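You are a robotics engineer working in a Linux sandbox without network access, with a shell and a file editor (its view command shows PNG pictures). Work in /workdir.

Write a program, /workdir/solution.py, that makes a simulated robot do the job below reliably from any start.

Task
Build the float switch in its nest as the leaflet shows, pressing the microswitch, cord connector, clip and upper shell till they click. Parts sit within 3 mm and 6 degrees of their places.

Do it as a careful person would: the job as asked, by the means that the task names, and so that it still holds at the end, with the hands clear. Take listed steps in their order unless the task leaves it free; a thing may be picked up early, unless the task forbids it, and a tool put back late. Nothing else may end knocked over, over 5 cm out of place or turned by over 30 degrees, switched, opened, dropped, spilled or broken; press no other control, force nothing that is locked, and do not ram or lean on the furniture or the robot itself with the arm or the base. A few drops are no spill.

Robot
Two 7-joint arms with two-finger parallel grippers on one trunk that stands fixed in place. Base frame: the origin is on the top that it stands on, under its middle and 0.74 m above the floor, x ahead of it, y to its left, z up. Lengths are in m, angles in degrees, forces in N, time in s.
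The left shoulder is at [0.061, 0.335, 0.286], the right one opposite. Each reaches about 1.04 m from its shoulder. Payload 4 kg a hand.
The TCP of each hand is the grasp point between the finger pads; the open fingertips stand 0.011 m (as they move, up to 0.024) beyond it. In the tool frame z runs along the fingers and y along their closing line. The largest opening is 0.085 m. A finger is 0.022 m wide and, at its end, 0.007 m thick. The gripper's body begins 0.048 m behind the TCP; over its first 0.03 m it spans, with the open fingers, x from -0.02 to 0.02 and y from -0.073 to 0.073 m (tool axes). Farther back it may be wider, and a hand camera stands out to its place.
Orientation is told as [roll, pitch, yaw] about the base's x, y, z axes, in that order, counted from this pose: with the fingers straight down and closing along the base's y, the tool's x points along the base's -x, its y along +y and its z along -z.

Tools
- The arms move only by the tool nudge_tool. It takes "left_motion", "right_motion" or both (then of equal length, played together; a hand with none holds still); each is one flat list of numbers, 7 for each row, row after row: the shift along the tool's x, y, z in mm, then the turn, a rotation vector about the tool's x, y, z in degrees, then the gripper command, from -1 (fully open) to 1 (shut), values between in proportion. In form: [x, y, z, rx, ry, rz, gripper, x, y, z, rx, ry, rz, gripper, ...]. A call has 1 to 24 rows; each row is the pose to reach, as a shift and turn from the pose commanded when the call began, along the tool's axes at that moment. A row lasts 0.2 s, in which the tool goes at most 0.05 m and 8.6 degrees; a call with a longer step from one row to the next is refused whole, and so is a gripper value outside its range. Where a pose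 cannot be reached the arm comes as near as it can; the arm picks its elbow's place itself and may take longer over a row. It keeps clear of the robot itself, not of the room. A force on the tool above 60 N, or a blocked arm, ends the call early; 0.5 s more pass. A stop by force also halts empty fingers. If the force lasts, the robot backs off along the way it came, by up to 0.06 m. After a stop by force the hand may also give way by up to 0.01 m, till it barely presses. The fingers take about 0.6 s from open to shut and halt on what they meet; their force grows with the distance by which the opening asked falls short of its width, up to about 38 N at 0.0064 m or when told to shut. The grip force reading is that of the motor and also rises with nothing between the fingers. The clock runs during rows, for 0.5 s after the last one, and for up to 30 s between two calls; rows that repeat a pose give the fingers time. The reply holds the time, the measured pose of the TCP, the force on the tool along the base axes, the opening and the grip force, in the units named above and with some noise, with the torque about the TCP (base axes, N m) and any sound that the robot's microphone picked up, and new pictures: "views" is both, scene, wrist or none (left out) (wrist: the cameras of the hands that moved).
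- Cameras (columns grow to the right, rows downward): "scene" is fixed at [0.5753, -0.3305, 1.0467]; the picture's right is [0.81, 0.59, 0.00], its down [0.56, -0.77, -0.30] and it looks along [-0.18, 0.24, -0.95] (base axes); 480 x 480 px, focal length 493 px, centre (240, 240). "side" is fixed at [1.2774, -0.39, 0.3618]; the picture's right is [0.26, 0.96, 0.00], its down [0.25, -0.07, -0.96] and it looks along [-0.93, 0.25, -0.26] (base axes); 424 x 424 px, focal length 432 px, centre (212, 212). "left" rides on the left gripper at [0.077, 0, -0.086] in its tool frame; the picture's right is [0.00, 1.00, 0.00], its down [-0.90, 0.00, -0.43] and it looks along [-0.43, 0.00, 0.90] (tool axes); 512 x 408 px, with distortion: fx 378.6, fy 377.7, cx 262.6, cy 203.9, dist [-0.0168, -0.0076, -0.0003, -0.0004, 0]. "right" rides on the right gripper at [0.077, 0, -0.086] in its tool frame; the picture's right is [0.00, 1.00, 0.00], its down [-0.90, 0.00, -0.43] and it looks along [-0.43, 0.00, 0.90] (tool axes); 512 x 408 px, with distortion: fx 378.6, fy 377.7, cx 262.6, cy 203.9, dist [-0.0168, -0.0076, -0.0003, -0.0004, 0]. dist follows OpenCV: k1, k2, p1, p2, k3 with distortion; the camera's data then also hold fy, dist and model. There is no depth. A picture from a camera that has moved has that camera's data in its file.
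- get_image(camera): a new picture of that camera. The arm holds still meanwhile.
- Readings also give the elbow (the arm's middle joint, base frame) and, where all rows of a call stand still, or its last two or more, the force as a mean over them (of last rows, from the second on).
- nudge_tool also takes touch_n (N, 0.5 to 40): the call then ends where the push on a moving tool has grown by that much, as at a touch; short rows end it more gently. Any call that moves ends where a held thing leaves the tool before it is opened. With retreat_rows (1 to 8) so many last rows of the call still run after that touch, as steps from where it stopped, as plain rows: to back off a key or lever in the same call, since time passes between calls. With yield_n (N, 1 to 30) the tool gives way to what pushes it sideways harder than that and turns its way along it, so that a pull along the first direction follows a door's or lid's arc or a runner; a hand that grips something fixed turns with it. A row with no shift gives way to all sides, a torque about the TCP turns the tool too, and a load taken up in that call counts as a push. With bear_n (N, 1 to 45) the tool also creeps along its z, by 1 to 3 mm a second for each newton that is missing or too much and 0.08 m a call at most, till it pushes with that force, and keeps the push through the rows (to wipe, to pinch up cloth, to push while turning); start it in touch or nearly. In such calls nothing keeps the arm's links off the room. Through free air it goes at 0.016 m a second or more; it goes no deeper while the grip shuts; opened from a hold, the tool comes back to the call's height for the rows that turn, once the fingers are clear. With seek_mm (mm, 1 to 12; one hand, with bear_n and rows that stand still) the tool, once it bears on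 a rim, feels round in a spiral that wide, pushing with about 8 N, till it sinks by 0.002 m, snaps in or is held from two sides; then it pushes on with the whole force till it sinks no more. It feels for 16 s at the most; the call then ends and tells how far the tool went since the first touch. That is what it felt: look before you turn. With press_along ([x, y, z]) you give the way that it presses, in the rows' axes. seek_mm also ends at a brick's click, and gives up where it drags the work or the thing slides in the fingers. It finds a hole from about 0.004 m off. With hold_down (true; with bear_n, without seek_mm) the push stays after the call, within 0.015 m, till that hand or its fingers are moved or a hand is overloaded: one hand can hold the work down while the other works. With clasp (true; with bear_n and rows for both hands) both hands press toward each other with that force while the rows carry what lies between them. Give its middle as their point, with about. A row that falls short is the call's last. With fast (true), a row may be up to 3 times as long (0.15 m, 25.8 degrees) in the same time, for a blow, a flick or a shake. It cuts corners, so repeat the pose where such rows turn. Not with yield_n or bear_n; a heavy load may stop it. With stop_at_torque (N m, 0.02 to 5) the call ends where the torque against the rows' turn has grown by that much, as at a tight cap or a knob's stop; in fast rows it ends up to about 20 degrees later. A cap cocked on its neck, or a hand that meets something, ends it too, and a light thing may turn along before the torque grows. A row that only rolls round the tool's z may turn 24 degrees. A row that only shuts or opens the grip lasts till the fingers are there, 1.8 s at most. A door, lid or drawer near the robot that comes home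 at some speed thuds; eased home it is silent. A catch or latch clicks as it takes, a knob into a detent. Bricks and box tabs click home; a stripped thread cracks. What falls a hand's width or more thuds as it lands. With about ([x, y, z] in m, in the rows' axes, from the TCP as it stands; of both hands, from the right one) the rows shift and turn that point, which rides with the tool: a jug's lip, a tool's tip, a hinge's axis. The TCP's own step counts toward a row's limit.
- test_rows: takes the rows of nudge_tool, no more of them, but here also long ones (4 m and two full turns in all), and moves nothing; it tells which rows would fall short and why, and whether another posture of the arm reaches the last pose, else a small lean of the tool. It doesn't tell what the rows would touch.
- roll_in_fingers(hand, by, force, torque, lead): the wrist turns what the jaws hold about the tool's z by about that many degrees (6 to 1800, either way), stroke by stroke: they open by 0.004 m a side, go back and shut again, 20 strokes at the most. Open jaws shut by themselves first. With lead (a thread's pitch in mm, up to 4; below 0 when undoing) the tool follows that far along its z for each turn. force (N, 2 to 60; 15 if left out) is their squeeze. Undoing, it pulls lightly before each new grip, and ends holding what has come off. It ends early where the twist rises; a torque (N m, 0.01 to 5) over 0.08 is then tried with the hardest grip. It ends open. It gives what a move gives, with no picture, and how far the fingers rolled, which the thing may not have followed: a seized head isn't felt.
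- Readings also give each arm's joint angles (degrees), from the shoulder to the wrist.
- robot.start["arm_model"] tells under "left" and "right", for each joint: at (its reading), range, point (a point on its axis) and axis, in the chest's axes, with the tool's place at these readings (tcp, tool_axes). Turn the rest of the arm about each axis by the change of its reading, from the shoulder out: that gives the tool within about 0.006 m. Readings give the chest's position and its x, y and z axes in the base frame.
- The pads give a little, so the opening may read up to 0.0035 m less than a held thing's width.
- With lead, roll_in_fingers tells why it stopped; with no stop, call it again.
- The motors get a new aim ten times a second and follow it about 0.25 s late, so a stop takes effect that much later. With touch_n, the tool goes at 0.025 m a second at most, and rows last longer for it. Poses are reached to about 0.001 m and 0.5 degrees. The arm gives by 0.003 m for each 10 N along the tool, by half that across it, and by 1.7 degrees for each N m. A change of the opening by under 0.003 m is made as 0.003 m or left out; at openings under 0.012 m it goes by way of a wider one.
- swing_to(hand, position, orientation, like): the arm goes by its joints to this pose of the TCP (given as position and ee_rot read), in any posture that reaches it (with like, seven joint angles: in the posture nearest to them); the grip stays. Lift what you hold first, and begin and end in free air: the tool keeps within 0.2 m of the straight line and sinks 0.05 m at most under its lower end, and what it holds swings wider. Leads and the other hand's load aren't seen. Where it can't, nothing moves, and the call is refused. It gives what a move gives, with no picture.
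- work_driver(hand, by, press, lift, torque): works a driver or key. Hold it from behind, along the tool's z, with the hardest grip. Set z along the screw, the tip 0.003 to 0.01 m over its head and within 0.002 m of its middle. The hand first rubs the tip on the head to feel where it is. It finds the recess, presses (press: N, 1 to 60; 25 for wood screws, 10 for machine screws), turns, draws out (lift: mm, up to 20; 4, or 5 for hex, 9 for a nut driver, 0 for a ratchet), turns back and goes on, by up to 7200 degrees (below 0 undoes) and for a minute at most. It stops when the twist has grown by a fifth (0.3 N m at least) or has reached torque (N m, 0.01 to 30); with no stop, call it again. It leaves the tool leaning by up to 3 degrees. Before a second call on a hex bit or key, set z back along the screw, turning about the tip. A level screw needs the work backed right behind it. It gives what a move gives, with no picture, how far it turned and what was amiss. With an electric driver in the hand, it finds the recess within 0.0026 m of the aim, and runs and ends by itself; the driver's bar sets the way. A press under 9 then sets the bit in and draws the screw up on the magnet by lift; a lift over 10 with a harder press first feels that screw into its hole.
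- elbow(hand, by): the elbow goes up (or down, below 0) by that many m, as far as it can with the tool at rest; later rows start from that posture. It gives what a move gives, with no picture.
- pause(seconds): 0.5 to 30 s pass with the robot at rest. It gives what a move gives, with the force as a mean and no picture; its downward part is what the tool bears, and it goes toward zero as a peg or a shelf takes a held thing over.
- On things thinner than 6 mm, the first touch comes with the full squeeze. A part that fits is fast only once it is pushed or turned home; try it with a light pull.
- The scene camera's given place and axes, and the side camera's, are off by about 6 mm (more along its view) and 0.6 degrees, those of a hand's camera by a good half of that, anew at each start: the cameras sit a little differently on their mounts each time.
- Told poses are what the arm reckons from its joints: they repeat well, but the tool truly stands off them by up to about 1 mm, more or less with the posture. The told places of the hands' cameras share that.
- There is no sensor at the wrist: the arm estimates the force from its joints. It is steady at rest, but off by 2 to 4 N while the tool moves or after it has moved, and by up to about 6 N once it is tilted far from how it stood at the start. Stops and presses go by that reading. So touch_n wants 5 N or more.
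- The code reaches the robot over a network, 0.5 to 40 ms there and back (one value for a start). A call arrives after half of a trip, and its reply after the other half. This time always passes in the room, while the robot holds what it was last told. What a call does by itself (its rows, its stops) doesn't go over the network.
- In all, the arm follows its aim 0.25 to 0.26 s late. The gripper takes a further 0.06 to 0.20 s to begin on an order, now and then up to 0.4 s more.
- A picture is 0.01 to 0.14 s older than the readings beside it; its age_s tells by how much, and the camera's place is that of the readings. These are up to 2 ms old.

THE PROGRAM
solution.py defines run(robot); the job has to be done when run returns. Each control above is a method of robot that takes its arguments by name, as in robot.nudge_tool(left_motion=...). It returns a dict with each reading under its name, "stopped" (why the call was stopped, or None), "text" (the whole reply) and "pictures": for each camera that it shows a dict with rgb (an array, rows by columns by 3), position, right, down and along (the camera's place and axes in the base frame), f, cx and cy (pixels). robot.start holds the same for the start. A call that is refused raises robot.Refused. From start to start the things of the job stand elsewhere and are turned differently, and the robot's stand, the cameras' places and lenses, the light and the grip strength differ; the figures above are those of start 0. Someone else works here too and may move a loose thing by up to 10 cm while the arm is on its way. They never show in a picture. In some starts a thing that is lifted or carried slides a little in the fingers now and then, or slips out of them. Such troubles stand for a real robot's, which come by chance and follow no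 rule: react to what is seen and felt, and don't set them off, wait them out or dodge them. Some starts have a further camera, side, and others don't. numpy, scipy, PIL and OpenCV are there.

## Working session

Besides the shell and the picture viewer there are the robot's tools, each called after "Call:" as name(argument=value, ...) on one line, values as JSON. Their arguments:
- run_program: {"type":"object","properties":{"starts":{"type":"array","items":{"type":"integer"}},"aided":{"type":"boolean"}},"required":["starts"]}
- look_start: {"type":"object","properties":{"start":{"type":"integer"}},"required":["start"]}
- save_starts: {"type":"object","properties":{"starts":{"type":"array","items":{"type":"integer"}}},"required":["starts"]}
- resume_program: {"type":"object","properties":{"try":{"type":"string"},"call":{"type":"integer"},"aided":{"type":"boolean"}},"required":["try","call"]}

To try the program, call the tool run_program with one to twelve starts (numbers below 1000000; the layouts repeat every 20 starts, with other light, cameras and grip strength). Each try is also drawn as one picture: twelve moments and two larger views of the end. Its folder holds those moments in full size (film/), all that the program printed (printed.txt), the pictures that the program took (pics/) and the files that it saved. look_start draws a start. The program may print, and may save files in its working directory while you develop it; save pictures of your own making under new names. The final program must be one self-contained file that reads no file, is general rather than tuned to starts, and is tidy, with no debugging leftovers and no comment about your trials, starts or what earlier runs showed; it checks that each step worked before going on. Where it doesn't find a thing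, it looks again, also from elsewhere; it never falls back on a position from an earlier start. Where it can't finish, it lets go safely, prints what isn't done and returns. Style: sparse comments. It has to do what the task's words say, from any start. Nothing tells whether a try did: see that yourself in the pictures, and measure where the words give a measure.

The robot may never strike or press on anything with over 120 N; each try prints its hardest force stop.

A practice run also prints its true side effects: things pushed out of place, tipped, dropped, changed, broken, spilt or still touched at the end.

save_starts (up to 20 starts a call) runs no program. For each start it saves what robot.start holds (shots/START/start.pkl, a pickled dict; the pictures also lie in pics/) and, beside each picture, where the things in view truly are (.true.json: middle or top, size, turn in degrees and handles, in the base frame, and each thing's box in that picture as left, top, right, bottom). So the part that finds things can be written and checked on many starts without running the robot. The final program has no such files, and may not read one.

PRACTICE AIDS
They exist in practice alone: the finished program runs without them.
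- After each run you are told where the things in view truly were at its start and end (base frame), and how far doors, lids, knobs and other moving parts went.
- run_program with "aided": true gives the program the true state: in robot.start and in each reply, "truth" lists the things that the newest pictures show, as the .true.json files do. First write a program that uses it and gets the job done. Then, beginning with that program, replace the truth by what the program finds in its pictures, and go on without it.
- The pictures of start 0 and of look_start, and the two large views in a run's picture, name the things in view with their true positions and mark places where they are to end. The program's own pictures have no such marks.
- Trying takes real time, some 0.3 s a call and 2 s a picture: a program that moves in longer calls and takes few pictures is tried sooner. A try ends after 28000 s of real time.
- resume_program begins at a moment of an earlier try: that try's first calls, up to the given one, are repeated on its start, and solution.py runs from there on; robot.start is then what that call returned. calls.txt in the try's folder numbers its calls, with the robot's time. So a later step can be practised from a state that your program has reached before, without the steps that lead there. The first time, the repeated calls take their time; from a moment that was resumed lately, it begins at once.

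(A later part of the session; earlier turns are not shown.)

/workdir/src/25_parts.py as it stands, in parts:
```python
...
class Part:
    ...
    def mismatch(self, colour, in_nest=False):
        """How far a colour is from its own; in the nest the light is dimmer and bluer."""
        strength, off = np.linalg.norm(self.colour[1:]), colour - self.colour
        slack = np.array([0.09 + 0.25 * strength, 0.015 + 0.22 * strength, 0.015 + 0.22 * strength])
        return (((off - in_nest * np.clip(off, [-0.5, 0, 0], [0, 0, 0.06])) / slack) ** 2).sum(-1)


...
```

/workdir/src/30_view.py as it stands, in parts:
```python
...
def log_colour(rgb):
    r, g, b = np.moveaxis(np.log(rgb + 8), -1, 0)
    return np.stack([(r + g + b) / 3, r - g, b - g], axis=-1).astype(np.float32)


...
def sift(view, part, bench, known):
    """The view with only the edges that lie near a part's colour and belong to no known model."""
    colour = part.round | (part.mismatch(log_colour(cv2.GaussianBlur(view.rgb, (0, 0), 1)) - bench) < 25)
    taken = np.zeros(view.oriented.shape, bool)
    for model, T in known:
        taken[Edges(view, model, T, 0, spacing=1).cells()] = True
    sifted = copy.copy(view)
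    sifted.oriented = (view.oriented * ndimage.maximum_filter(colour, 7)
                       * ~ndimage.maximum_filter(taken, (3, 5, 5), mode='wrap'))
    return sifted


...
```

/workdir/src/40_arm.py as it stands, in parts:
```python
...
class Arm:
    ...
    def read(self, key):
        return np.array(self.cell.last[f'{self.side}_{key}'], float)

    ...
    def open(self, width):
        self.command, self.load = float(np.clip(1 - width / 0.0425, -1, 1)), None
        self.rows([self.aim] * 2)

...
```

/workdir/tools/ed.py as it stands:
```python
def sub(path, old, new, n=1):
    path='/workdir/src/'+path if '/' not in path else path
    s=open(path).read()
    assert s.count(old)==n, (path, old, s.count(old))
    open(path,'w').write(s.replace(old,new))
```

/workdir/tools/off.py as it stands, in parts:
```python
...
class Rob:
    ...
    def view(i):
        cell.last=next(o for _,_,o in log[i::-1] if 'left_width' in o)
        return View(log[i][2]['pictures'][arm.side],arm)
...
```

```bash
cd /workdir && cp -r src src_042 && cat tools/cases.py && cat tools/build.py && cat tools/ed.py && cat tools/rep.py
```

```text
exec(open('/workdir/tools/off.py').read())
import multiprocessing as mp, io, contextlib
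VERBOSE='v' in sys.argv
def one(job):
    run,k=job; d=rundir(run); start,log=pickle.load(open(d+'/log.pkl','rb')); c=pickle.load(open(d+'/cases.pkl','rb'))[k]
    b,cell,part,v1,v2=setup(start,log,c); buf=io.StringIO(); t0=time.time()
    global note
    lines=[]
    def note(*a):
        if VERBOSE or a[0]=='astray' or (a[0]=='print' and part.printed): lines.append('        '+' '.join(str(round(float(x),2) if isinstance(x,(float,np.floating)) else np.round(x,2) if isinstance(x,list) else x) for x in a))
    T=cell.recognise_astray(v1,part); t=c['truth']
    if T is None: res='None'
    else:
        e=(apply(T,part.model.middle)-t['centre'])*1000
        res='%s err %s lean %.0f/%d yaw %.0f/%.0f'%('OK ' if np.linalg.norm(e)<6.5 else 'BAD',e.round(1),lean(T),t['tilt'],heading(T),t['yaw'])
    vis=bool(v1.inside(v1.project(np.array([t['centre']]))[0],10))
    ims=[draw(v,[(part.model,T if T is not None else shift(*t['centre']))],half=45,scale=3) if vis or T is not None else np.zeros((9,9,3),np.uint8) for v in (v1,v2)] if 'pic' in sys.argv else []
    for im in ims: cv2.putText(im,'%s:%d'%(run,k),(3,14),0,0.5,(0,255,255),1)
    return '%s:%d %s %s z%.0f %s %.0fs%s'%(run,k,part.name,'visible' if vis else 'absent',t['centre'][2]*1000,res,time.time()-t0,'' if c['second']>c['first'] else ' (no 2nd)')+('\n'+'\n'.join(lines) if 'q' not in sys.argv and lines else ''),ims
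jobs=[]
for a in sys.argv[1:]:
    if not a[0].isdigit(): continue
    if ':' in a: jobs+=[(a.split(':')[0],int(k)) for k in a.split(':')[1].split(',')]
    else:
        for d in sorted(glob.glob('/workdir/runs/%s*'%a)): jobs+=[(d.split('/')[-1],k) for k in range(len(pickle.load(open(d+'/cases.pkl','rb'))))]
cv2.setNumThreads(1)
with mp.Pool(os.cpu_count()) as p: R=p.map(one,jobs,1)
for r,_ in R: print(r)
if 'pic' in sys.argv: sheet([i for _,ims in R for i in ims],n=6,size=220)
import glob,sys,re
src=''.join(open(f).read() for f in sorted(glob.glob('/workdir/src/*.py')))
if 'final' in sys.argv:
    src=''.join(l for l in src.splitlines(True) if not l.rstrip().endswith('# dbg'))
else:
    src+=open('/workdir/tools/dbg.py').read()
    for f in sys.argv[1:]: src+=open(f).read()
compile(src,'solution.py','exec')
open('/workdir/solution.py','w').write(src); print(len(src.splitlines()),'lines')
def sub(path, old, new, n=1):
    path='/workdir/src/'+path if '/' not in path else path
    s=open(path).read()
    assert s.count(old)==n, (path, old, s.count(old))
    open(path,'w').write(s.replace(old,new))
import sys,glob,re
# rep.py first last : one block per run with the unusual lines
a=int(sys.argv[1]); b=int(sys.argv[2]) if len(sys.argv)>2 else a
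for d in sorted(glob.glob('/workdir/runs/*')):
    n=int(d.split('/')[-1].split('_')[0])
    if not a<=n<=b: continue
    try: L=open(d+'/notes.txt').read().splitlines()+[l for l in open(d+'/printed.txt').read().splitlines() if not l.startswith(('TROUBLE','ALL','END'))]
    except Exception: continue
    if '>>>>> LIVE' in L: L=L[L.index('>>>>> LIVE'):]
    snaps=sum('heard: snap' in l for l in L)
    print('##',d.split('/')[-1],'DONE' if any('ALL DONE' in l for l in L) else 'NOT DONE','snaps',snaps,[l for l in L if l.startswith('END')][-1:] )
    part=''; last=''; k=0
    for l in L:
        if re.search(r'\] (hardest press.*|stops so far: \d+)$',l) and 'stopped' not in l: continue
        if l.startswith('====='): part=l[6:].rsplit(' ',2)[0]
        odd=l.startswith(('TROUBLE','SLID','Traceback','set down','NOTE','astray ','   rivals')) or 'Error' in l or (l.startswith('   [') and 'as much as was asked' not in l and 'heard: snap' not in l)
        m=re.search(r'proud (\S+)',l)
        if m and float(m[1])>(8.6 if 'ball' in part and 'steel' in part else 2.3): odd=True
        if l.startswith('grasp') and not l.startswith('grasp (0, 0) True'): odd=True
        if 'astray took' in l: odd=False
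        if odd and k<int(sys.argv[3]) if len(sys.argv)>3 else odd and k<25: print('   ',part,':',l.strip()[:170]); k+=1
```

```bash
cd /workdir && python3 - <<'E'
exec(open('tools/ed.py').read())
sub('30_view.py', """    colour = part.round | (part.mismatch(log_colour(cv2.GaussianBlur(view.rgb, (0, 0), 1)) - bench) < 25)
""", """    colours = log_colour(cv2.GaussianBlur(view.rgb, (0, 0), 1)) - bench
    colour = part.round | (part.mismatch(colours, in_nest=True) < 25)
""")
E
cat tools/off.py | head -30; time python3 tools/cases.py 042_start108:1,2,3,6,12,14,16,18 042_start63:2,3,4 042_start69:2,3 042_start85:2,3 q
```

```text
# offline harness for the astray cases of a run
import sys,pickle,glob,time,os
sys.path.insert(0,'/workdir/tools')
from mont import mont
src=''.join(open(f).read() for f in sorted(glob.glob('/workdir/'+os.environ.get('SRC','src')+'/*.py')))
exec(compile(src,'src','exec'))
exec('def draw'+open('/workdir/tools/lib.py').read().split('def draw')[1])
np.set_printoptions(precision=3,suppress=True,linewidth=170)
def note(*a): print('     ',*[round(float(x),3) if isinstance(x,(float,np.floating)) else x for x in a]) if VERBOSE else None
VERBOSE=True
def pose_text(T): return '(%.1f %.1f %.1f | %.1f %.1f %.1f)' % (*T[:3, 3] * 1000, *Rotation.from_matrix(T[:3, :3]).as_euler('xyz', degrees=True))
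def truth_world(p): return ''
def truth_text(c,p): return ''
def trace(*a): pass
class Rob:
    class Refused(Exception): pass
def rundir(n): return glob.glob('/workdir/runs/%s*'%n)[0]
def setup(start,log,case):
    r=Rob(); r.start=start; r.log=[]; b=Builder(r); cell=b.cell
    cell.nest,cell.leaflet=case['nest'],case['leaflet']; cell.surveyed=cell.nest
    for p in cell.parts: p.pose,p.spot=case['parts'][p.name]
    cell.built=[p for n in case['built'] for p in cell.parts if p.name==n]
    arm=next(a for a in cell.arms if a.side==case['side']); arm.mount=case['mount']
    def view(i):
        cell.last=next(o for _,_,o in log[i::-1] if 'left_width' in o)
        return View(log[i][2]['pictures'][arm.side],arm)
    second=view(case['second']); first=view(case['first'])
    cell.look_at=lambda *a,**k: second
    return b,cell,next(p for p in cell.parts if p.name==case['part']),first,second
def cases(n):
042_start108:1 microswitch visible z21 None 22s
042_start108:2 microswitch visible z21 None 22s
042_start108:3 microswitch visible z21 None 19s
042_start108:6 microswitch visible z21 None 20s
042_start108:12 microswitch visible z21 None 17s
042_start108:14 microswitch visible z21 None 20s
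042_start108:16 microswitch visible z21 None 17s
042_start108:18 microswitch visible z21 None 17s
042_start63:2 microswitch visible z22 None 19s
042_start63:3 microswitch visible z22 OK  err [ 2.1  3.7 -1.3] lean 19/19 yaw 83/81 13s
042_start63:4 microswitch visible z22 None 20s
042_start69:2 microswitch visible z21 OK  err [-1.4 -0.7 -2.1] lean 168/167 yaw -142/-142 20s
042_start69:3 microswitch visible z21 OK  err [-1.9 -0.8 -2.9] lean 171/167 yaw -142/-142 13s
042_start85:2 microswitch visible z25 None 19s
042_start85:3 microswitch visible z25 OK  err [-0.4  2.5  2. ] lean 100/102 yaw 138/135 13s
real	2m19.485s
user	4m28.427s
sys	0m0.852s
```

```bash
cd /workdir && cp src_042/30_view.py src/30_view.py && cp -r src src_043 && python3 tools/build.py
```

```text
1977 lines
```

Call:
run_program(starts=[108,114,115,117,118,119,120,121,122,123,124,125])

```text
start 108: the program ran to its end; ended at 406 s after 254 calls; force stops 0; side effects: none; picture: runs/043_start108/film.png
truly, at the start (base frame, m): lower shell middle [0.147, -0.121, 0.009], turned -99.0 degrees; ball cage middle [0.419, 0.028, 0.008], turned 77.0 degrees; striker middle [0.272, -0.134, 0.01], turned 108.0 degrees; steel ball middle [0.472, -0.055, 0.01], turned -112.0 degrees; microswitch middle [0.081, -0.164, 0.005], turned -112.0 degrees; cord connector middle [0.31, 0.033, 0.008], turned 69.0 degrees; cage clip middle [0.508, 0.067, 0.008], turned 62.0 degrees; upper shell middle [0.406, -0.206, 0.014], turned -16.0 degrees; leaflet middle [0.42, 0.278, 0.133], turned 11.0 degrees
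truly, at the end (base frame, m): lower shell middle [0.302, -0.05, 0.017], turned 0.0 degrees; ball cage middle [0.284, -0.05, 0.02], turned 0.0 degrees; striker middle [0.306, -0.05, 0.025], turned 0.0 degrees; steel ball middle [0.281, -0.05, 0.024], turned -112.0 degrees; microswitch middle [0.324, -0.05, 0.023], turned 0.0 degrees; cord connector middle [0.36, -0.05, 0.022], turned 0.0 degrees; cage clip middle [0.284, -0.05, 0.032], turned 0.0 degrees; upper shell middle [0.302, -0.05, 0.032], turned 0.0 degrees
The float switch is built.
END sim time 406.2 calls 253 real 355

start 114: the program ran to its end; ended at 441 s after 271 calls; force stops 0; side effects: none; picture: runs/043_start114/film.png
truly, at the start (base frame, m): lower shell middle [0.333, -0.12, 0.009], turned 136.0 degrees; ball cage middle [0.175, -0.073, 0.008], turned -61.0 degrees; striker middle [0.651, 0.001, 0.01], turned 92.0 degrees; steel ball middle [0.726, -0.235, 0.01], turned -139.0 degrees; microswitch middle [0.539, -0.152, 0.005], turned -144.0 degrees; cord connector middle [0.526, -0.218, 0.008], turned 38.0 degrees; cage clip middle [0.375, 0.062, 0.008], turned 57.0 degrees; upper shell middle [0.754, -0.021, 0.014], turned 97.0 degrees; leaflet middle [0.472, 0.294, 0.133], turned -6.0 degrees
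truly, at the end (base frame, m): lower shell middle [0.502, -0.05, 0.017], turned 0.0 degrees; ball cage middle [0.484, -0.049, 0.02], turned 0.0 degrees; striker middle [0.506, -0.049, 0.025], turned 0.0 degrees; steel ball middle [0.481, -0.05, 0.024], turned -39.0 degrees; microswitch middle [0.524, -0.05, 0.023], turned 0.0 degrees; cord connector middle [0.56, -0.05, 0.022], turned 0.0 degrees; cage clip middle [0.484, -0.049, 0.032], turned 0.0 degrees; upper shell middle [0.502, -0.05, 0.032], turned 0.0 degrees
The float switch is built.
END sim time 440.8 calls 269 real 378

start 115: the program ran to its end; ended at 592 s after 331 calls; force stops 0; side effects: none; picture: runs/043_start115/film.png
truly, at the start (base frame, m): lower shell middle [0.294, -0.111, 0.009], turned 132.0 degrees; ball cage middle [0.295, -0.382, 0.008], turned -80.0 degrees; striker middle [0.412, -0.199, 0.01], turned 49.0 degrees; steel ball middle [0.392, -0.329, 0.01], turned 20.0 degrees; microswitch middle [0.125, -0.1, 0.005], turned -22.0 degrees; cord connector middle [0.424, -0.392, 0.008], turned -27.0 degrees; cage clip middle [0.18, -0.315, 0.008], turned 138.0 degrees; upper shell middle [0.512, -0.293, 0.014], turned 62.0 degrees; leaflet middle [0.497, 0.011, 0.133], turned -39.0 degrees
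truly, at the end (base frame, m): lower shell middle [0.214, -0.214, 0.017], turned -45.0 degrees; ball cage middle [0.201, -0.202, 0.02], turned -45.0 degrees; striker middle [0.217, -0.218, 0.025], turned -45.0 degrees; steel ball middle [0.199, -0.2, 0.024], turned -130.0 degrees; microswitch middle [0.23, -0.23, 0.023], turned -45.0 degrees; cord connector middle [0.255, -0.255, 0.022], turned -46.0 degrees; cage clip middle [0.201, -0.202, 0.032], turned 135.0 degrees; upper shell middle [0.214, -0.214, 0.032], turned -45.0 degrees
The float switch is built.
END sim time 591.7 calls 331 real 475

start 117: the program ran to its end; ended at 672 s after 169 calls; force stops 0; side effects: none; picture: runs/043_start117/film.png
truly, at the start (base frame, m): lower shell middle [0.237, -0.215, 0.009], turned -153.0 degrees; ball cage middle [0.228, -0.037, 0.008], turned 174.0 degrees; striker middle [0.246, 0.037, 0.01], turned 39.0 degrees; steel ball middle [0.603, -0.134, 0.01], turned -58.0 degrees; microswitch middle [0.188, 0.02, 0.005], turned 32.0 degrees; cord connector middle [0.335, -0.267, 0.008], turned -166.0 degrees; cage clip middle [0.464, -0.175, 0.008], turned -143.0 degrees; upper shell middle [0.488, 0.031, 0.014], turned -61.0 degrees; leaflet middle [0.425, 0.257, 0.133], turned -8.0 degrees
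truly, at the end (base frame, m): lower shell middle [0.403, -0.1, 0.017], turned 0.0 degrees; ball cage middle [0.228, -0.037, 0.008], turned 174.0 degrees; striker middle [0.246, 0.037, 0.01], turned 39.0 degrees; steel ball middle [0.603, -0.134, 0.01], turned -58.0 degrees; microswitch middle [0.095, -0.01, 0.005], turned 52.0 degrees; cord connector middle [0.335, -0.267, 0.008], turned -166.0 degrees; cage clip middle [0.464, -0.175, 0.008], turned -143.0 degrees; upper shell middle [0.488, 0.031, 0.014], turned -61.0 degrees
Trouble: the microswitch is not as it was seen
Trouble: no hand can get at the microswitch
Trouble: no hand can get at the microswitch
Trouble: no hand can get at the microswitch
Trouble: no hand can get at the microswitch
Trouble: no hand can get at the microswitch
Trouble: no hand can get at the microswitch
Trouble: no hand can get at the microswitch
Trouble: no hand can get at the microswitch
Trouble: no hand can get at the microswitch
Trouble: no hand can get at the microswitch
Trouble: no hand can get at the microswitch
Trouble: no hand can get at the microswitch
Trouble: no hand can get at the microswitch
Trouble: no hand can get at the microswitch
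Trouble: no hand can get at the microswitch
Not done: microswitch, cord connector, ball cage, striker, steel ball, clip, upper shell
END sim time 671.6 calls 169 real 690

start 118: the program ran to its end; ended at 359 s after 236 calls; force stops 0; side effects: none; picture: runs/043_start118/film.png
truly, at the start (base frame, m): lower shell middle [0.419, 0.093, 0.009], turned -31.0 degrees; ball cage middle [0.41, -0.291, 0.008], turned 68.0 degrees; striker middle [0.361, 0.008, 0.01], turned -75.0 degrees; steel ball middle [0.172, -0.244, 0.01], turned 33.0 degrees; microswitch middle [0.243, 0.118, 0.005], turned -42.0 degrees; cord connector middle [0.301, 0.019, 0.008], turned 66.0 degrees; cage clip middle [0.201, 0.056, 0.008], turned 124.0 degrees; upper shell middle [0.314, -0.427, 0.014], turned 11.0 degrees; leaflet middle [0.652, -0.092, 0.133], turned -84.0 degrees
truly, at the end (base frame, m): lower shell middle [0.3, -0.152, 0.017], turned -90.0 degrees; ball cage middle [0.3, -0.134, 0.02], turned -89.0 degrees; striker middle [0.301, -0.156, 0.025], turned -90.0 degrees; steel ball middle [0.3, -0.131, 0.024], turned 164.0 degrees; microswitch middle [0.3, -0.174, 0.023], turned -90.0 degrees; cord connector middle [0.3, -0.21, 0.022], turned -90.0 degrees; cage clip middle [0.3, -0.134, 0.032], turned 91.0 degrees; upper shell middle [0.3, -0.152, 0.032], turned -90.0 degrees
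The float switch is built.
END sim time 359.4 calls 236 real 317

start 119: the program ran to its end; ended at 378 s after 254 calls; force stops 0; side effects: none; picture: runs/043_start119/film.png
truly, at the start (base frame, m): lower shell middle [0.384, -0.19, 0.009], turned -65.0 degrees; ball cage middle [0.294, -0.211, 0.008], turned -40.0 degrees; striker middle [0.474, -0.254, 0.01], turned -18.0 degrees; steel ball middle [0.57, 0.016, 0.01], turned -27.0 degrees; microswitch middle [0.554, 0.079, 0.005], turned -58.0 degrees; cord connector middle [0.608, -0.203, 0.008], turned 94.0 degrees; cage clip middle [0.23, -0.009, 0.008], turned 26.0 degrees; upper shell middle [0.662, -0.059, 0.014], turned 115.0 degrees; leaflet middle [0.558, 0.25, 0.133], turned 11.0 degrees
truly, at the end (base frame, m): lower shell middle [0.502, -0.1, 0.017], turned 0.0 degrees; ball cage middle [0.485, -0.1, 0.02], turned 0.0 degrees; striker middle [0.507, -0.1, 0.025], turned 0.0 degrees; steel ball middle [0.482, -0.1, 0.024], turned -24.0 degrees; microswitch middle [0.525, -0.1, 0.023], turned 1.0 degrees; cord connector middle [0.56, -0.099, 0.022], turned 3.0 degrees; cage clip middle [0.485, -0.1, 0.032], turned 0.0 degrees; upper shell middle [0.502, -0.1, 0.032], turned 1.0 degrees
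The float switch is built.
END sim time 378.0 calls 254 real 345

start 120: the program ran to its end; ended at 422 s after 259 calls; force stops 0; side effects: none; picture: runs/043_start120/film.png
truly, at the start (base frame, m): lower shell middle [0.15, 0.067, 0.009], turned -81.0 degrees; ball cage middle [0.26, -0.038, 0.008], turned 13.0 degrees; striker middle [0.405, -0.215, 0.01], turned -114.0 degrees; steel ball middle [0.501, -0.2, 0.01], turned -26.0 degrees; microswitch middle [0.28, -0.171, 0.005], turned 154.0 degrees; cord connector middle [0.424, 0.046, 0.008], turned -91.0 degrees; cage clip middle [0.721, -0.03, 0.008], turned 28.0 degrees; upper shell middle [0.514, -0.35, 0.014], turned -64.0 degrees; leaflet middle [0.433, 0.254, 0.133], turned -5.0 degrees
truly, at the end (base frame, m): lower shell middle [0.452, -0.1, 0.017], turned 0.0 degrees; ball cage middle [0.434, -0.1, 0.02], turned 0.0 degrees; striker middle [0.456, -0.099, 0.025], turned 0.0 degrees; steel ball middle [0.431, -0.1, 0.024], turned -26.0 degrees; microswitch middle [0.474, -0.1, 0.023], turned 0.0 degrees; cord connector middle [0.51, -0.1, 0.022], turned 0.0 degrees; cage clip middle [0.434, -0.1, 0.032], turned -180.0 degrees; upper shell middle [0.452, -0.1, 0.032], turned 0.0 degrees
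The float switch is built.
END sim time 422.4 calls 259 real 372

start 121: the program ran to its end; ended at 383 s after 246 calls; force stops 0; side effects: none; picture: runs/043_start121/film.png
truly, at the start (base frame, m): lower shell middle [0.41, 0.081, 0.009], turned 147.0 degrees; ball cage middle [0.294, -0.182, 0.008], turned 87.0 degrees; striker middle [0.281, -0.077, 0.01], turned 38.0 degrees; steel ball middle [0.616, -0.081, 0.01], turned -126.0 degrees; microswitch middle [0.184, -0.176, 0.005], turned 151.0 degrees; cord connector middle [0.528, 0.001, 0.008], turned -111.0 degrees; cage clip middle [0.734, -0.087, 0.008], turned 59.0 degrees; upper shell middle [0.399, -0.247, 0.014], turned 166.0 degrees; leaflet middle [0.417, 0.258, 0.133], turned 3.0 degrees
truly, at the end (base frame, m): lower shell middle [0.452, -0.1, 0.017], turned 0.0 degrees; ball cage middle [0.434, -0.1, 0.02], turned 0.0 degrees; striker middle [0.456, -0.1, 0.025], turned 0.0 degrees; steel ball middle [0.431, -0.099, 0.024], turned -126.0 degrees; microswitch middle [0.474, -0.1, 0.023], turned 0.0 degrees; cord connector middle [0.51, -0.1, 0.022], turned -1.0 degrees; cage clip middle [0.434, -0.1, 0.032], turned 180.0 degrees; upper shell middle [0.452, -0.1, 0.032], turned 0.0 degrees
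Trouble: the cord connector slipped out of the fingers
The float switch is built.
END sim time 382.6 calls 246 real 355

start 122: the program ran to its end; ended at 375 s after 258 calls; force stops 0; side effects: none; picture: runs/043_start122/film.png
truly, at the start (base frame, m): lower shell middle [0.35, -0.112, 0.009], turned -92.0 degrees; ball cage middle [0.387, 0.141, 0.008], turned -87.0 degrees; striker middle [0.209, 0.006, 0.01], turned -44.0 degrees; steel ball middle [0.564, 0.045, 0.01], turned -83.0 degrees; microswitch middle [0.273, -0.054, 0.005], turned 0.0 degrees; cord connector middle [0.524, 0.041, 0.008], turned -58.0 degrees; cage clip middle [0.723, 0.064, 0.008], turned -30.0 degrees; upper shell middle [0.7, -0.053, 0.014], turned 21.0 degrees; leaflet middle [0.498, 0.31, 0.133], turned -5.0 degrees
truly, at the end (base frame, m): lower shell middle [0.502, -0.05, 0.017], turned 0.0 degrees; ball cage middle [0.484, -0.05, 0.02], turned 0.0 degrees; striker middle [0.506, -0.05, 0.025], turned 0.0 degrees; steel ball middle [0.481, -0.05, 0.024], turned -83.0 degrees; microswitch middle [0.524, -0.05, 0.023], turned 0.0 degrees; cord connector middle [0.56, -0.05, 0.022], turned 0.0 degrees; cage clip middle [0.484, -0.05, 0.032], turned 0.0 degrees; upper shell middle [0.502, -0.05, 0.032], turned 0.0 degrees
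Trouble: the microswitch is not as it was seen
The float switch is built.
END sim time 374.7 calls 258 real 341

start 123: the program ran to its end; ended at 359 s after 244 calls; force stops 0; side effects: none; picture: runs/043_start123/film.png
truly, at the start (base frame, m): lower shell middle [0.366, -0.175, 0.009], turned -130.0 degrees; ball cage middle [0.321, -0.013, 0.008], turned -74.0 degrees; striker middle [0.319, 0.104, 0.01], turned -34.0 degrees; steel ball middle [0.739, 0.13, 0.01], turned -36.0 degrees; microswitch middle [0.38, -0.06, 0.005], turned 35.0 degrees; cord connector middle [0.524, -0.183, 0.008], turned 56.0 degrees; cage clip middle [0.537, 0.112, 0.008], turned 80.0 degrees; upper shell middle [0.639, 0.064, 0.014], turned 91.0 degrees; leaflet middle [0.592, 0.299, 0.133], turned -4.0 degrees
truly, at the end (base frame, m): lower shell middle [0.502, -0.05, 0.017], turned 0.0 degrees; ball cage middle [0.485, -0.05, 0.02], turned 0.0 degrees; striker middle [0.507, -0.05, 0.025], turned 0.0 degrees; steel ball middle [0.482, -0.051, 0.024], turned -76.0 degrees; microswitch middle [0.524, -0.05, 0.023], turned 0.0 degrees; cord connector middle [0.56, -0.05, 0.022], turned 1.0 degrees; cage clip middle [0.485, -0.05, 0.032], turned 0.0 degrees; upper shell middle [0.502, -0.05, 0.032], turned 1.0 degrees
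The float switch is built.
END sim time 359.4 calls 244 real 322

start 124: the program ran to its end; ended at 376 s after 242 calls; force stops 0; side effects: none; picture: runs/043_start124/film.png
truly, at the start (base frame, m): lower shell middle [0.324, -0.122, 0.009], turned -131.0 degrees; ball cage middle [0.33, 0.086, 0.008], turned 59.0 degrees; striker middle [0.371, -0.033, 0.01], turned -122.0 degrees; steel ball middle [0.641, -0.205, 0.01], turned -66.0 degrees; microswitch middle [0.496, -0.166, 0.005], turned 162.0 degrees; cord connector middle [0.553, -0.14, 0.008], turned 41.0 degrees; cage clip middle [0.668, 0.073, 0.008], turned 80.0 degrees; upper shell middle [0.414, 0.084, 0.014], turned -93.0 degrees; leaflet middle [0.404, 0.276, 0.133], turned -6.0 degrees
truly, at the end (base frame, m): lower shell middle [0.502, -0.05, 0.017], turned 0.0 degrees; ball cage middle [0.485, -0.05, 0.02], turned 0.0 degrees; striker middle [0.506, -0.05, 0.025], turned -1.0 degrees; steel ball middle [0.48, -0.049, 0.024], turned -87.0 degrees; microswitch middle [0.524, -0.05, 0.023], turned 0.0 degrees; cord connector middle [0.56, -0.05, 0.022], turned 0.0 degrees; cage clip middle [0.485, -0.05, 0.032], turned 0.0 degrees; upper shell middle [0.502, -0.05, 0.032], turned 0.0 degrees
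The float switch is built.
END sim time 376.0 calls 242 real 337

start 125: the program ran to its end; ended at 546 s after 318 calls; force stops 0; side effects: none; picture: runs/043_start125/film.png
truly, at the start (base frame, m): lower shell middle [0.007, -0.187, 0.009], turned 12.0 degrees; ball cage middle [0.406, -0.356, 0.008], turned 54.0 degrees; striker middle [0.128, -0.214, 0.01], turned 89.0 degrees; steel ball middle [0.228, -0.368, 0.01], turned -153.0 degrees; microswitch middle [0.268, -0.092, 0.005], turned -126.0 degrees; cord connector middle [0.501, -0.311, 0.008], turned 19.0 degrees; cage clip middle [0.365, -0.154, 0.008], turned 108.0 degrees; upper shell middle [0.296, -0.534, 0.014], turned 110.0 degrees; leaflet middle [0.544, -0.04, 0.133], turned -53.0 degrees
truly, at the end (base frame, m): lower shell middle [0.284, -0.284, 0.017], turned -45.0 degrees; ball cage middle [0.272, -0.272, 0.02], turned -46.0 degrees; striker middle [0.287, -0.287, 0.025], turned -45.0 degrees; steel ball middle [0.269, -0.269, 0.024], turned 137.0 degrees; microswitch middle [0.3, -0.3, 0.023], turned -45.0 degrees; cord connector middle [0.325, -0.325, 0.022], turned -44.0 degrees; cage clip middle [0.272, -0.272, 0.032], turned 134.0 degrees; upper shell middle [0.284, -0.284, 0.032], turned -45.0 degrees
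The float switch is built.
END sim time 546.4 calls 318 real 450
```

```bash
cd /workdir && python3 tools/rep.py 43 43 8; sed -n 1,80p runs/043_start117/notes.txt | cut -c1-200
```

```text
## 043_start108 DONE snaps 4 ['END sim time 406.2 calls 253 real 355']
    microswitch : SLID (0.1 -0.0 -2.2 | 0.0 -1.1 0.3) kept 0.145 free 0.752 px 4.469
    steel ball : SLID (-0.5 0.2 0.8 | -0.0 -0.0 -0.0) kept 0.22 free 0.356 px 2.46
    steel ball : SLID (0.3 0.2 -0.7 | 0.0 -0.0 -0.0) kept 0.245 free 0.415 px 1.912
    clip : down (0.3 0.0 6.7 | -0.1 -0.1 0.2) [ 0.5 -0.4  1.3] proud 6.781
## 043_start114 DONE snaps 4 ['END sim time 440.8 calls 269 real 378']
    lower shell : SLID (0.8 -0.2 -1.5 | -0.1 3.4 -0.5) kept 0.324 free 0.677 px 5.64
    cord connector : SLID (0.6 -0.0 -1.8 | 0.0 -2.0 0.1) kept 0.407 free 0.782 px 4.822
    upper shell : grasp (-8, -6) False right width 0.057 lie 0.0
    upper shell : set down at (702.9 -150.5 0.0 | 0.0 0.0 -0.0)
    upper shell : astray upper shell score 18.939 share 0.886 [ 702.2 -150.5   13.5] yaw -0.476 lean 0.023
## 043_start115 DONE snaps 4 ['END sim time 591.7 calls 331 real 475']
    cord connector : grasp (0, 0) False right width 0.016 lie 0.0
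    cord connector : set down at (329.8 -299.5 0.0 | 0.0 0.0 -45.1)
    cord connector : astray cord connector score 10.553 share 0.638 [ 330.7 -300.     7.5] yaw -44.524 lean 179.999
    ball cage : grasp (0, 0) False right width 0.027 lie 0.0
    ball cage : set down at (354.3 -276.0 0.0 | 0.0 0.0 -45.1)
    ball cage : astray ball cage score 19.535 share 0.687 [ 354.6 -275.5    7.6] yaw -45.234 lean 0.025
    steel ball : grasp (0, 0) False right width 0.019 lie 0.0
    steel ball : set down at (354.3 -300.0 -0.0 | 0.0 0.0 -45.1)
## 043_start117 NOT DONE snaps 0 ['END sim time 671.6 calls 169 real 690']
    microswitch : TROUBLE Trouble('the microswitch is not as it was seen') 90.3 54
    microswitch : TROUBLE Trouble('no hand can get at the microswitch') 92.3 57
    microswitch : astray microswitch score 7.513 share 0.451 [95.8 -7.   4.4] yaw 52.011 lean 0.123
    microswitch : TROUBLE Trouble('no hand can get at the microswitch') 118.7 64
    microswitch : astray microswitch score 7.495 share 0.45 [96.1 -7.1  4.5] yaw 52.114 lean 0.123
    microswitch : TROUBLE Trouble('no hand can get at the microswitch') 156.2 72
    microswitch : astray microswitch score 7.497 share 0.45 [96.1 -7.3  4.5] yaw 52.296 lean 0.123
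    microswitch : TROUBLE Trouble('no hand can get at the microswitch') 195.3 80
## 043_start118 DONE snaps 4 ['END sim time 359.4 calls 236 real 317']
## 043_start119 DONE snaps 4 ['END sim time 378.0 calls 254 real 345']
## 043_start120 DONE snaps 4 ['END sim time 422.4 calls 259 real 372']
    clip : grasp (8, 0) False right width 0.033 lie 0.0
    clip : set down at (638.0 -55.6 0.0 | 0.0 0.0 0.0)
    clip : astray clip score 19.713 share 0.762 [637.9 -55.5   7.4] yaw -179.92 lean 0.009
    upper shell : down (0.5 0.4 2.2 | 0.1 -0.3 -0.1) [-0.1 -2.4  5.4] proud 2.463
## 043_start121 DONE snaps 4 ['END sim time 382.6 calls 246 real 355']
    lower shell : SLID (1.0 -0.2 -1.7 | -0.1 3.5 -0.6) kept 0.298 free 0.664 px 6.145
    cord connector : [nudge_tool t=156.8] stopped in row 5 (right hand): the held thing left the tool; the commanded pose is now the measured one
    cord connector : TROUBLE Trouble('the cord connector slipped out of the fingers') 156.8 98
    upper shell : SLID (1.1 -0.6 -1.6 | 0.0 3.5 -1.6) kept 0.25 free 0.824 px 5.313
    upper shell : down (0.5 0.6 2.4 | 0.0 -0.4 0.1) [-0.8 -0.5  1.1] proud 2.741
## 043_start122 DONE snaps 4 ['END sim time 374.7 calls 258 real 341']
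    microswitch : TROUBLE Trouble('the microswitch is not as it was seen') 70.9 54
    cord connector : SLID (0.6 -0.1 -2.4 | -0.0 -2.7 0.1) kept 0.329 free 0.844 px 4.733
    upper shell : SLID (0.9 0.2 -1.6 | -0.0 3.0 0.7) kept 0.242 free 0.833 px 3.952
    upper shell : SLID (-0.1 0.1 1.2 | -0.0 -2.5 0.4) kept 0.503 free 0.922 px 1.556
    upper shell : down (1.2 0.7 6.0 | 0.2 -3.0 0.1) [-2.7 -1.1  8.6] proud 8.563
## 043_start123 DONE snaps 4 ['END sim time 359.4 calls 244 real 322']
## 043_start124 DONE snaps 4 ['END sim time 376.0 calls 242 real 337']
## 043_start125 DONE snaps 4 ['END sim time 546.4 calls 318 real 450']
    cord connector : down (0.1 -0.2 2.5 | -0.1 -0.1 0.2) [-0.4 -1.9 -0.5] proud 2.561
    ball cage : grasp (0, 0) False right width 0.027 lie 0.0
    ball cage : set down at (398.0 -252.0 0.0 | 0.0 0.0 -45.1)
    ball cage : astray ball cage score 18.435 share 0.661 [ 398.7 -251.7    7.7] yaw -45.371 lean 0.017
    steel ball : grasp (-8, 0) False left width 0.019 lie 0.0
    steel ball : set down at (350.0 -228.0 -0.0 | 0.0 0.0 -45.0)
    steel ball : astray steel ball score 6.77 share 0.589 [ 350.3 -228.4    9.5] yaw 2.628 lean 0.003
    upper shell : grasp (0, 0) False right width 0.057 lie 0.0
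nest (410.2 -100.3 0.0 | 0.0 0.0 0.0) 0.876
leaflet (426.2 159.7 0.0 | 0.0 0.0 -8.0) 0.917
mount left [-0.8271  4.0541  0.4292] [-0.0083  0.2331 -0.2131] 0.76
mount left [-0.8239  4.071   0.8229] [-0.0227  0.2408 -0.1974] 0.78
mount left [-0.7469  4.1072  0.525 ] [ 0.0227  0.2107 -0.1527] 0.787
mount left [-0.667   4.334   0.8663] [ 0.0964  0.1679 -0.1521] 0.774
nest (403.5 -100.7 0.5 | -0.0 -0.1 -0.1) 0.818 [0.82, 0.36]
spot lower shell [ 0.2405 -0.2139  0.    ] [0.7]
spot microswitch [0.1876 0.0201 0.    ] [0.1, 4.4, 5.1]
spot cord connector [ 0.3347 -0.2684  0.    ] [0.3, 2.3, 4.9]
spot ball cage [ 0.2298 -0.0375  0.    ] [0.0, 2.4, 2.7]
spot striker [0.245  0.0373 0.    ] [0.3]
spot steel ball [ 0.6065 -0.1366  0.    ] [0.3, 3.2, 3.3]
spot clip [ 0.4644 -0.1778  0.    ] [1.0]
spot upper shell [0.49   0.0329 0.    ] [0.2, 15.8]
===== lower shell 18.7 15
recognise lower shell 0.727 (237.2 -216.7 1.3 | 0.0 0.0 -153.0) colour 0.012
grasp (0, 0) True left width 0.052 lie None
track (237.4 -216.2 0.6 | 0.0 0.1 -153.1) 0.785
track (237.3 -216.3 0.3 | 0.0 0.1 -153.2) 0.755
gripped (237.4 -216.7 0.3 | 0.2 0.1 -153.4) 0.678 width 0.052 in hand (0.5 -0.1 0.1 | 0.1 0.1 -0.3)
in hand (0.4 -0.0 -0.2 | -0.0 0.3 -0.0) kept 0.675 free 0.678 px 1.31 0.052
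in hand (0.1 -0.1 -0.1 | -0.1 -0.1 -0.1) kept 0.692 free 0.698 px 0.211 0.052
nest moved (0.5 -0.2 0.1 | 0.0 -0.0 -0.0) 0.74
hover error (-0.1 0.0 53.4 | -0.1 -0.1 -0.1)
in hand (-0.0 -0.1 0.0 | -0.1 0.0 -0.0) kept 0.671 free 0.676 px 0.18 0.052
nest moved (-0.2 0.3 -0.1 | 0.0 -0.0 0.0) 0.76
hover error (0.2 0.2 7.7 | -0.1 -0.1 -0.1)
in hand (-0.2 -0.1 0.3 | -0.1 0.1 -0.0) kept 0.717 free 0.731 px 0.305 0.052
down (0.3 -0.1 0.0 | -0.0 -0.1 -0.1) [-3.2  0.9  7.4] proud 0.13
nest moved (0.0 -0.1 -0.0 | 0.0 -0.0 -0.1) 0.81 / lower shell (0.2 -0.0 0.0 | -0.0 0.0 -0.1) 0.77
built lower shell (-0.2 -0.1 0.5 | -0.3 0.5 -0.1) 0.785 
===== microswitch 66.0 37
recognise microswitch 0.818 (190.1 19.5 0.0 | 0.0 0.0 31.7) colour 2.941
grasp (0, 0) True right width 0.028 lie None
mount right [-0.1421 -5.1956  3.7836] [ 0.0743  0.0411 -0.3858] 0.72
mount right [-0.1585 -5.2562  3.5442] [ 0.0766  0.0591 -0.3646] 0.718
mount right [-0.0563 -5.1677  3.9639] [ 0.0824  0.0374 -0.2663] 0.723
mount right [-0.1183 -5.1425  3.6207] [ 0.153   0.0568 -0.3148] 0.724
track (189.3 22.1 -0.0 | 0.0 0.0 31.6) 0.767
track (188.0 18.4 -0.0 | 0.0 0.0 31.8) 0.029
TROUBLE Trouble('the microswitch is not as it was seen') 90.3 54
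===== microswitch 90.3 54
recognise microswitch 0.708 (96.5 -6.5 -0.1 | -0.0 -0.0 51.7) colour 0.921
TROUBLE Trouble('no hand can get at the microswitch') 92.3 57
===== microswitch 92.3 57
guesses microswitch [4.71, 4.56, 4.1, 3.84, 3.75, 3.7, 3.65, 3.5]
astray microswitch score 7.513 share 0.451 [95.8 -7.   4.4] yaw 52.011 lean 0.123 
print [0.5357106204793225, -0.25284974786087955, 0, 0]
astray took 7.951 views 59 63
TROUBLE Trouble('no hand can get at the microswitch') 118.7 64
===== microswitch 118.7 64
guesses microswitch [4.71, 4.57, 3.96, 3.8, 3.66, 3.57, 3.41, 3.38]
astray microswitch score 7.495 share 0.45 [96.1 -7.1  4.5] yaw 52.114 lean 0.123 
print [0.5328373220281329, -0.24973182474076117, 0, 0]
astray took 8.578 views 67 71
TROUBLE Trouble('no hand can get at the microswitch') 156.2 72
===== microswitch 156.2 72
guesses microswitch [4.64, 4.48, 3.97, 3.9, 3.84, 3.62, 3.62, 3.43]
astray microswitch score 7.497 share 0.45 [96.1 -7.3  4.5] yaw 52.296 lean 0.123 
print [0.5317872733842903, -0.2701935490974532, 0, 0]
astray took 9.169 views 75 79
TROUBLE Trouble('no hand can get at the microswitch') 195.3 80
===== microswitch 195.3 80
guesses microswitch [4.81, 4.58, 4.2, 3.8, 3.75, 3.71, 3.54, 3.53]
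astray microswitch score 7.584 share 0.454 [96.2 -7.4  4.9] yaw 52.586 lean 0.126 
print [0.5506887123528422, -0.4350441520453933, 0, 0]
astray took 9.776 views 83 87
TROUBLE Trouble('no hand can get at the microswitch') 237.4 88
===== microswitch 237.4 88
guesses microswitch [4.75, 4.46, 4.06, 3.79, 3.6, 3.58, 3.57, 3.46]
astray microswitch score 6.975 share 0.425 [95.9 -6.9  4.6] yaw 51.989 lean 0.125 
print [0.5302870928618563, -0.14382749468810718, 0, 0]
astray took 9.235 views 91 95
TROUBLE Trouble('no hand can get at the microswitch') 281.0 96
===== microswitch 281.0 96
guesses microswitch [4.76, 4.45, 4.11, 3.89, 3.72, 3.65, 3.63, 3.58]
astray microswitch score 6.712 share 0.413 [96.  -6.8  4.8] yaw 52.428 lean 0.124 
print [0.5375001485051717, -0.21372663022297617, 0, 0]
astray took 9.113 views 99 103
```

View /workdir/runs/043_start117/film.png

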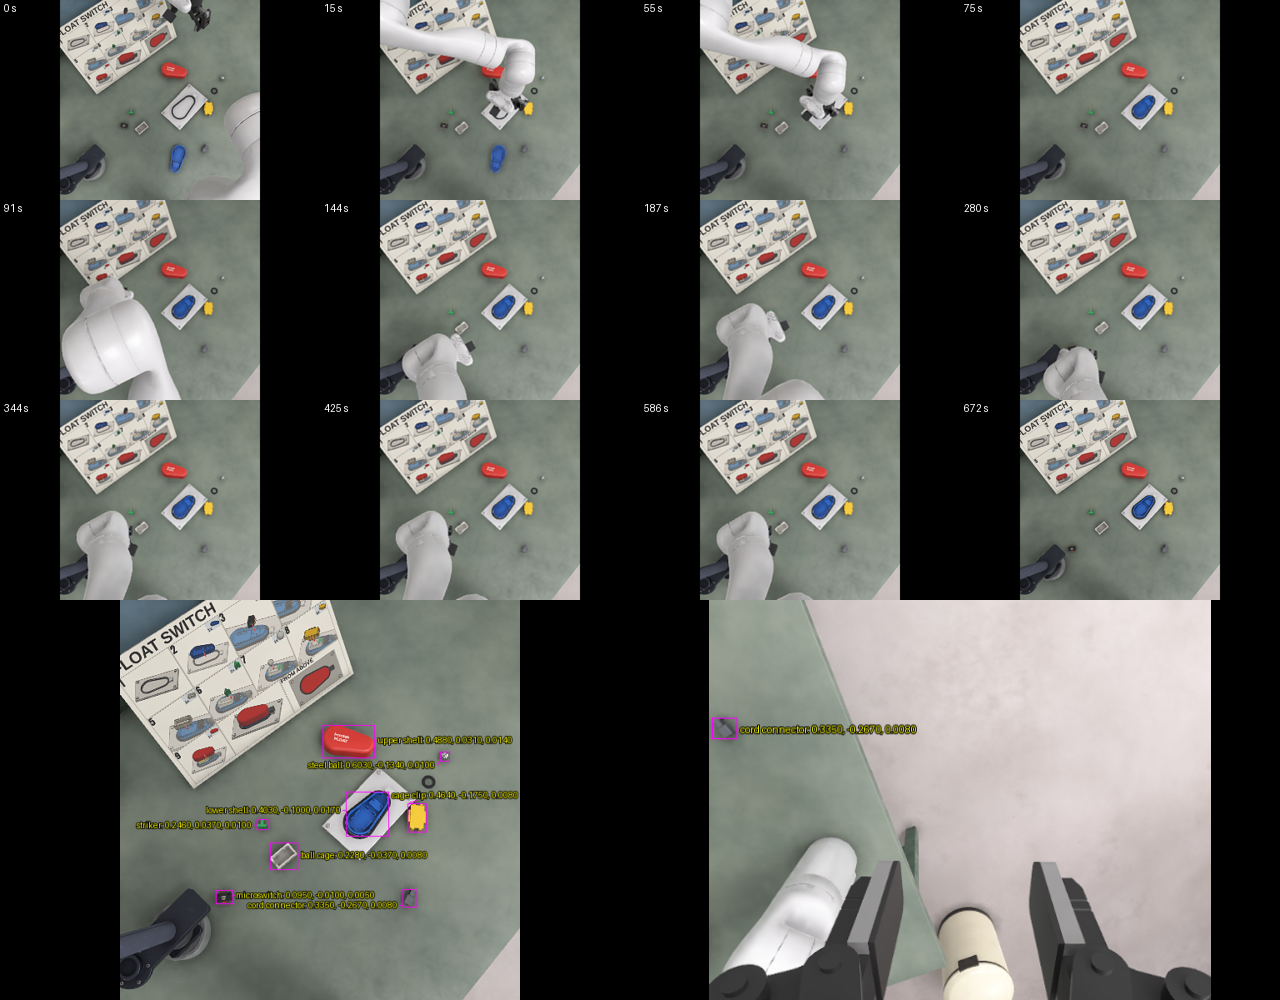

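```bash
cd /workdir && ls -la tools/ && for f in tools/t_reach*.py tools/t_plan*.py; do echo "## $f"; head -60 $f; done 2>/dev/null | cut -c1-220
```

```text
total 304
drwxr-xr-x  2 agent agent 4096 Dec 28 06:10 .
drwxr-xr-x 23 agent agent 4096 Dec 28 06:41 ..
-rw-r--r--  1 agent agent 1893 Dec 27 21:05 base.py
-rw-r--r--  1 agent agent  419 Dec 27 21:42 build.py
-rw-r--r--  1 agent agent 3583 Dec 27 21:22 bundle.py
-rw-r--r--  1 agent agent 1089 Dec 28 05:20 cal_extract.py
-rw-r--r--  1 agent agent 1958 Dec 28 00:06 cases.py
-rw-r--r--  1 agent agent  795 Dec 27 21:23 cellstub.py
-rw-r--r--  1 agent agent 2384 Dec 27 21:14 collect.py
-rw-r--r--  1 agent agent  817 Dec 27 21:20 crop.py
-rw-r--r--  1 agent agent 3260 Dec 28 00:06 dbg.py
-rw-r--r--  1 agent agent 1188 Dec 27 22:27 drift.py
-rw-r--r--  1 agent agent  996 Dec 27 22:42 drift2.py
-rw-r--r--  1 agent agent  212 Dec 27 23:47 ed.py
-rw-r--r--  1 agent agent 1424 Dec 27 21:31 fingerfit.py
-rw-r--r--  1 agent agent 8070 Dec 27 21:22 fit.pkl
-rw-r--r--  1 agent agent 9010 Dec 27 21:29 fit2.pkl
-rw-r--r--  1 agent agent 1829 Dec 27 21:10 kin.py
-rw-r--r--  1 agent agent 1247 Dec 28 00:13 lib.py
-rw-r--r--  1 agent agent  788 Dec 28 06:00 mk_sits.py
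-rw-r--r--  1 agent agent 1828 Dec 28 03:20 mkset.py
-rw-r--r--  1 agent agent  832 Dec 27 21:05 mont.py
-rw-r--r--  1 agent agent 3200 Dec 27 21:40 nests.pkl
-rw-r--r--  1 agent agent 2354 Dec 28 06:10 off.py
-rw-r--r--  1 agent agent 4670 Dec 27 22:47 pfit.py
-rw-r--r--  1 agent agent  978 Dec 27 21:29 refit.py
-rw-r--r--  1 agent agent 1479 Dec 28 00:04 rep.py
-rw-r--r--  1 agent agent 1059 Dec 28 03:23 replay.py
-rw-r--r--  1 agent agent 6320 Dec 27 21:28 shapes.py
-rw-r--r--  1 agent agent  661 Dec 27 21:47 show.py
-rw-r--r--  1 agent agent 1025 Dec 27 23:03 stat_built.py
-rw-r--r--  1 agent agent  648 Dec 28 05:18 t_aim.py
-rw-r--r--  1 agent agent  649 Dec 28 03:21 t_c33.py
-rw-r--r--  1 agent agent  837 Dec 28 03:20 t_cage.py
-rw-r--r--  1 agent agent  925 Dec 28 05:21 t_cal.py
-rw-r--r--  1 agent agent  778 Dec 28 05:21 t_cal2.py
-rw-r--r--  1 agent agent 1702 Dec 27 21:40 t_chart.py
-rw-r--r--  1 agent agent  963 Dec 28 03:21 t_dir.py
-rw-r--r--  1 agent agent 1036 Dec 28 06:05 t_empty.py
-rw-r--r--  1 agent agent 1157 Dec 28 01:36 t_flip.py
-rw-r--r--  1 agent agent 1291 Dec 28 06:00 t_home.py
-rw-r--r--  1 agent agent 1075 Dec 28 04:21 t_hover.py
-rw-r--r--  1 agent agent 1263 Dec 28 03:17 t_leaf.py
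-rw-r--r--  1 agent agent 1865 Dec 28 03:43 t_leaf2.py
-rw-r--r--  1 agent agent 1260 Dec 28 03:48 t_leaf3.py
-rw-r--r--  1 agent agent 1768 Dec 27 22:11 t_low.py
-rw-r--r--  1 agent agent  870 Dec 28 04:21 t_off.py
-rw-r--r--  1 agent agent 1307 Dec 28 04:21 t_off2.py
-rw-r--r--  1 agent agent 1392 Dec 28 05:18 t_offs.py
-rw-r--r--  1 agent agent  494 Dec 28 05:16 t_orth.py
-rw-r--r--  1 agent agent 1163 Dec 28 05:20 t_reg.py
-rw-r--r--  1 agent agent 1611 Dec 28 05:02 t_rest.py
-rw-r--r--  1 agent agent  792 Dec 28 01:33 t_scene.py
-rw-r--r--  1 agent agent  636 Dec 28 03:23 t_sits.py
-rw-r--r--  1 agent agent  894 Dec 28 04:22 t_slid.py
-rw-r--r--  1 agent agent  872 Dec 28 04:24 t_slid2.py
-rw-r--r--  1 agent agent 1024 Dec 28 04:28 t_slid3.py
-rw-r--r--  1 agent agent  802 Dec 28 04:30 t_slid4.py
-rw-r--r--  1 agent agent 1264 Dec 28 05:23 t_slid5.py
-rw-r--r--  1 agent agent 1077 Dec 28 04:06 t_spots.py
-rw-r--r--  1 agent agent 2093 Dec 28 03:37 t_survey.py
-rw-r--r--  1 agent agent 1481 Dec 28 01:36 t_upd.py
-rw-r--r--  1 agent agent 2472 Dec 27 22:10 t_upper.py
-rw-r--r--  1 agent agent  858 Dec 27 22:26 tl.py
-rw-r--r--  1 agent agent   14 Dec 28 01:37 x1.py
-rw-r--r--  1 agent agent 1273 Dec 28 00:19 x_drop.py
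-rw-r--r--  1 agent agent  332 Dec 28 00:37 x_flip.py
-rw-r--r--  1 agent agent  790 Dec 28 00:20 x_mid.py
-rw-r--r--  1 agent agent 1228 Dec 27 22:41 x_press.py
-rw-r--r--  1 agent agent  774 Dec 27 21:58 x_side.py
-rw-r--r--  1 agent agent  980 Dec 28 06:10 x_slip.py
## tools/t_reach*.py
## tools/t_plan*.py
```

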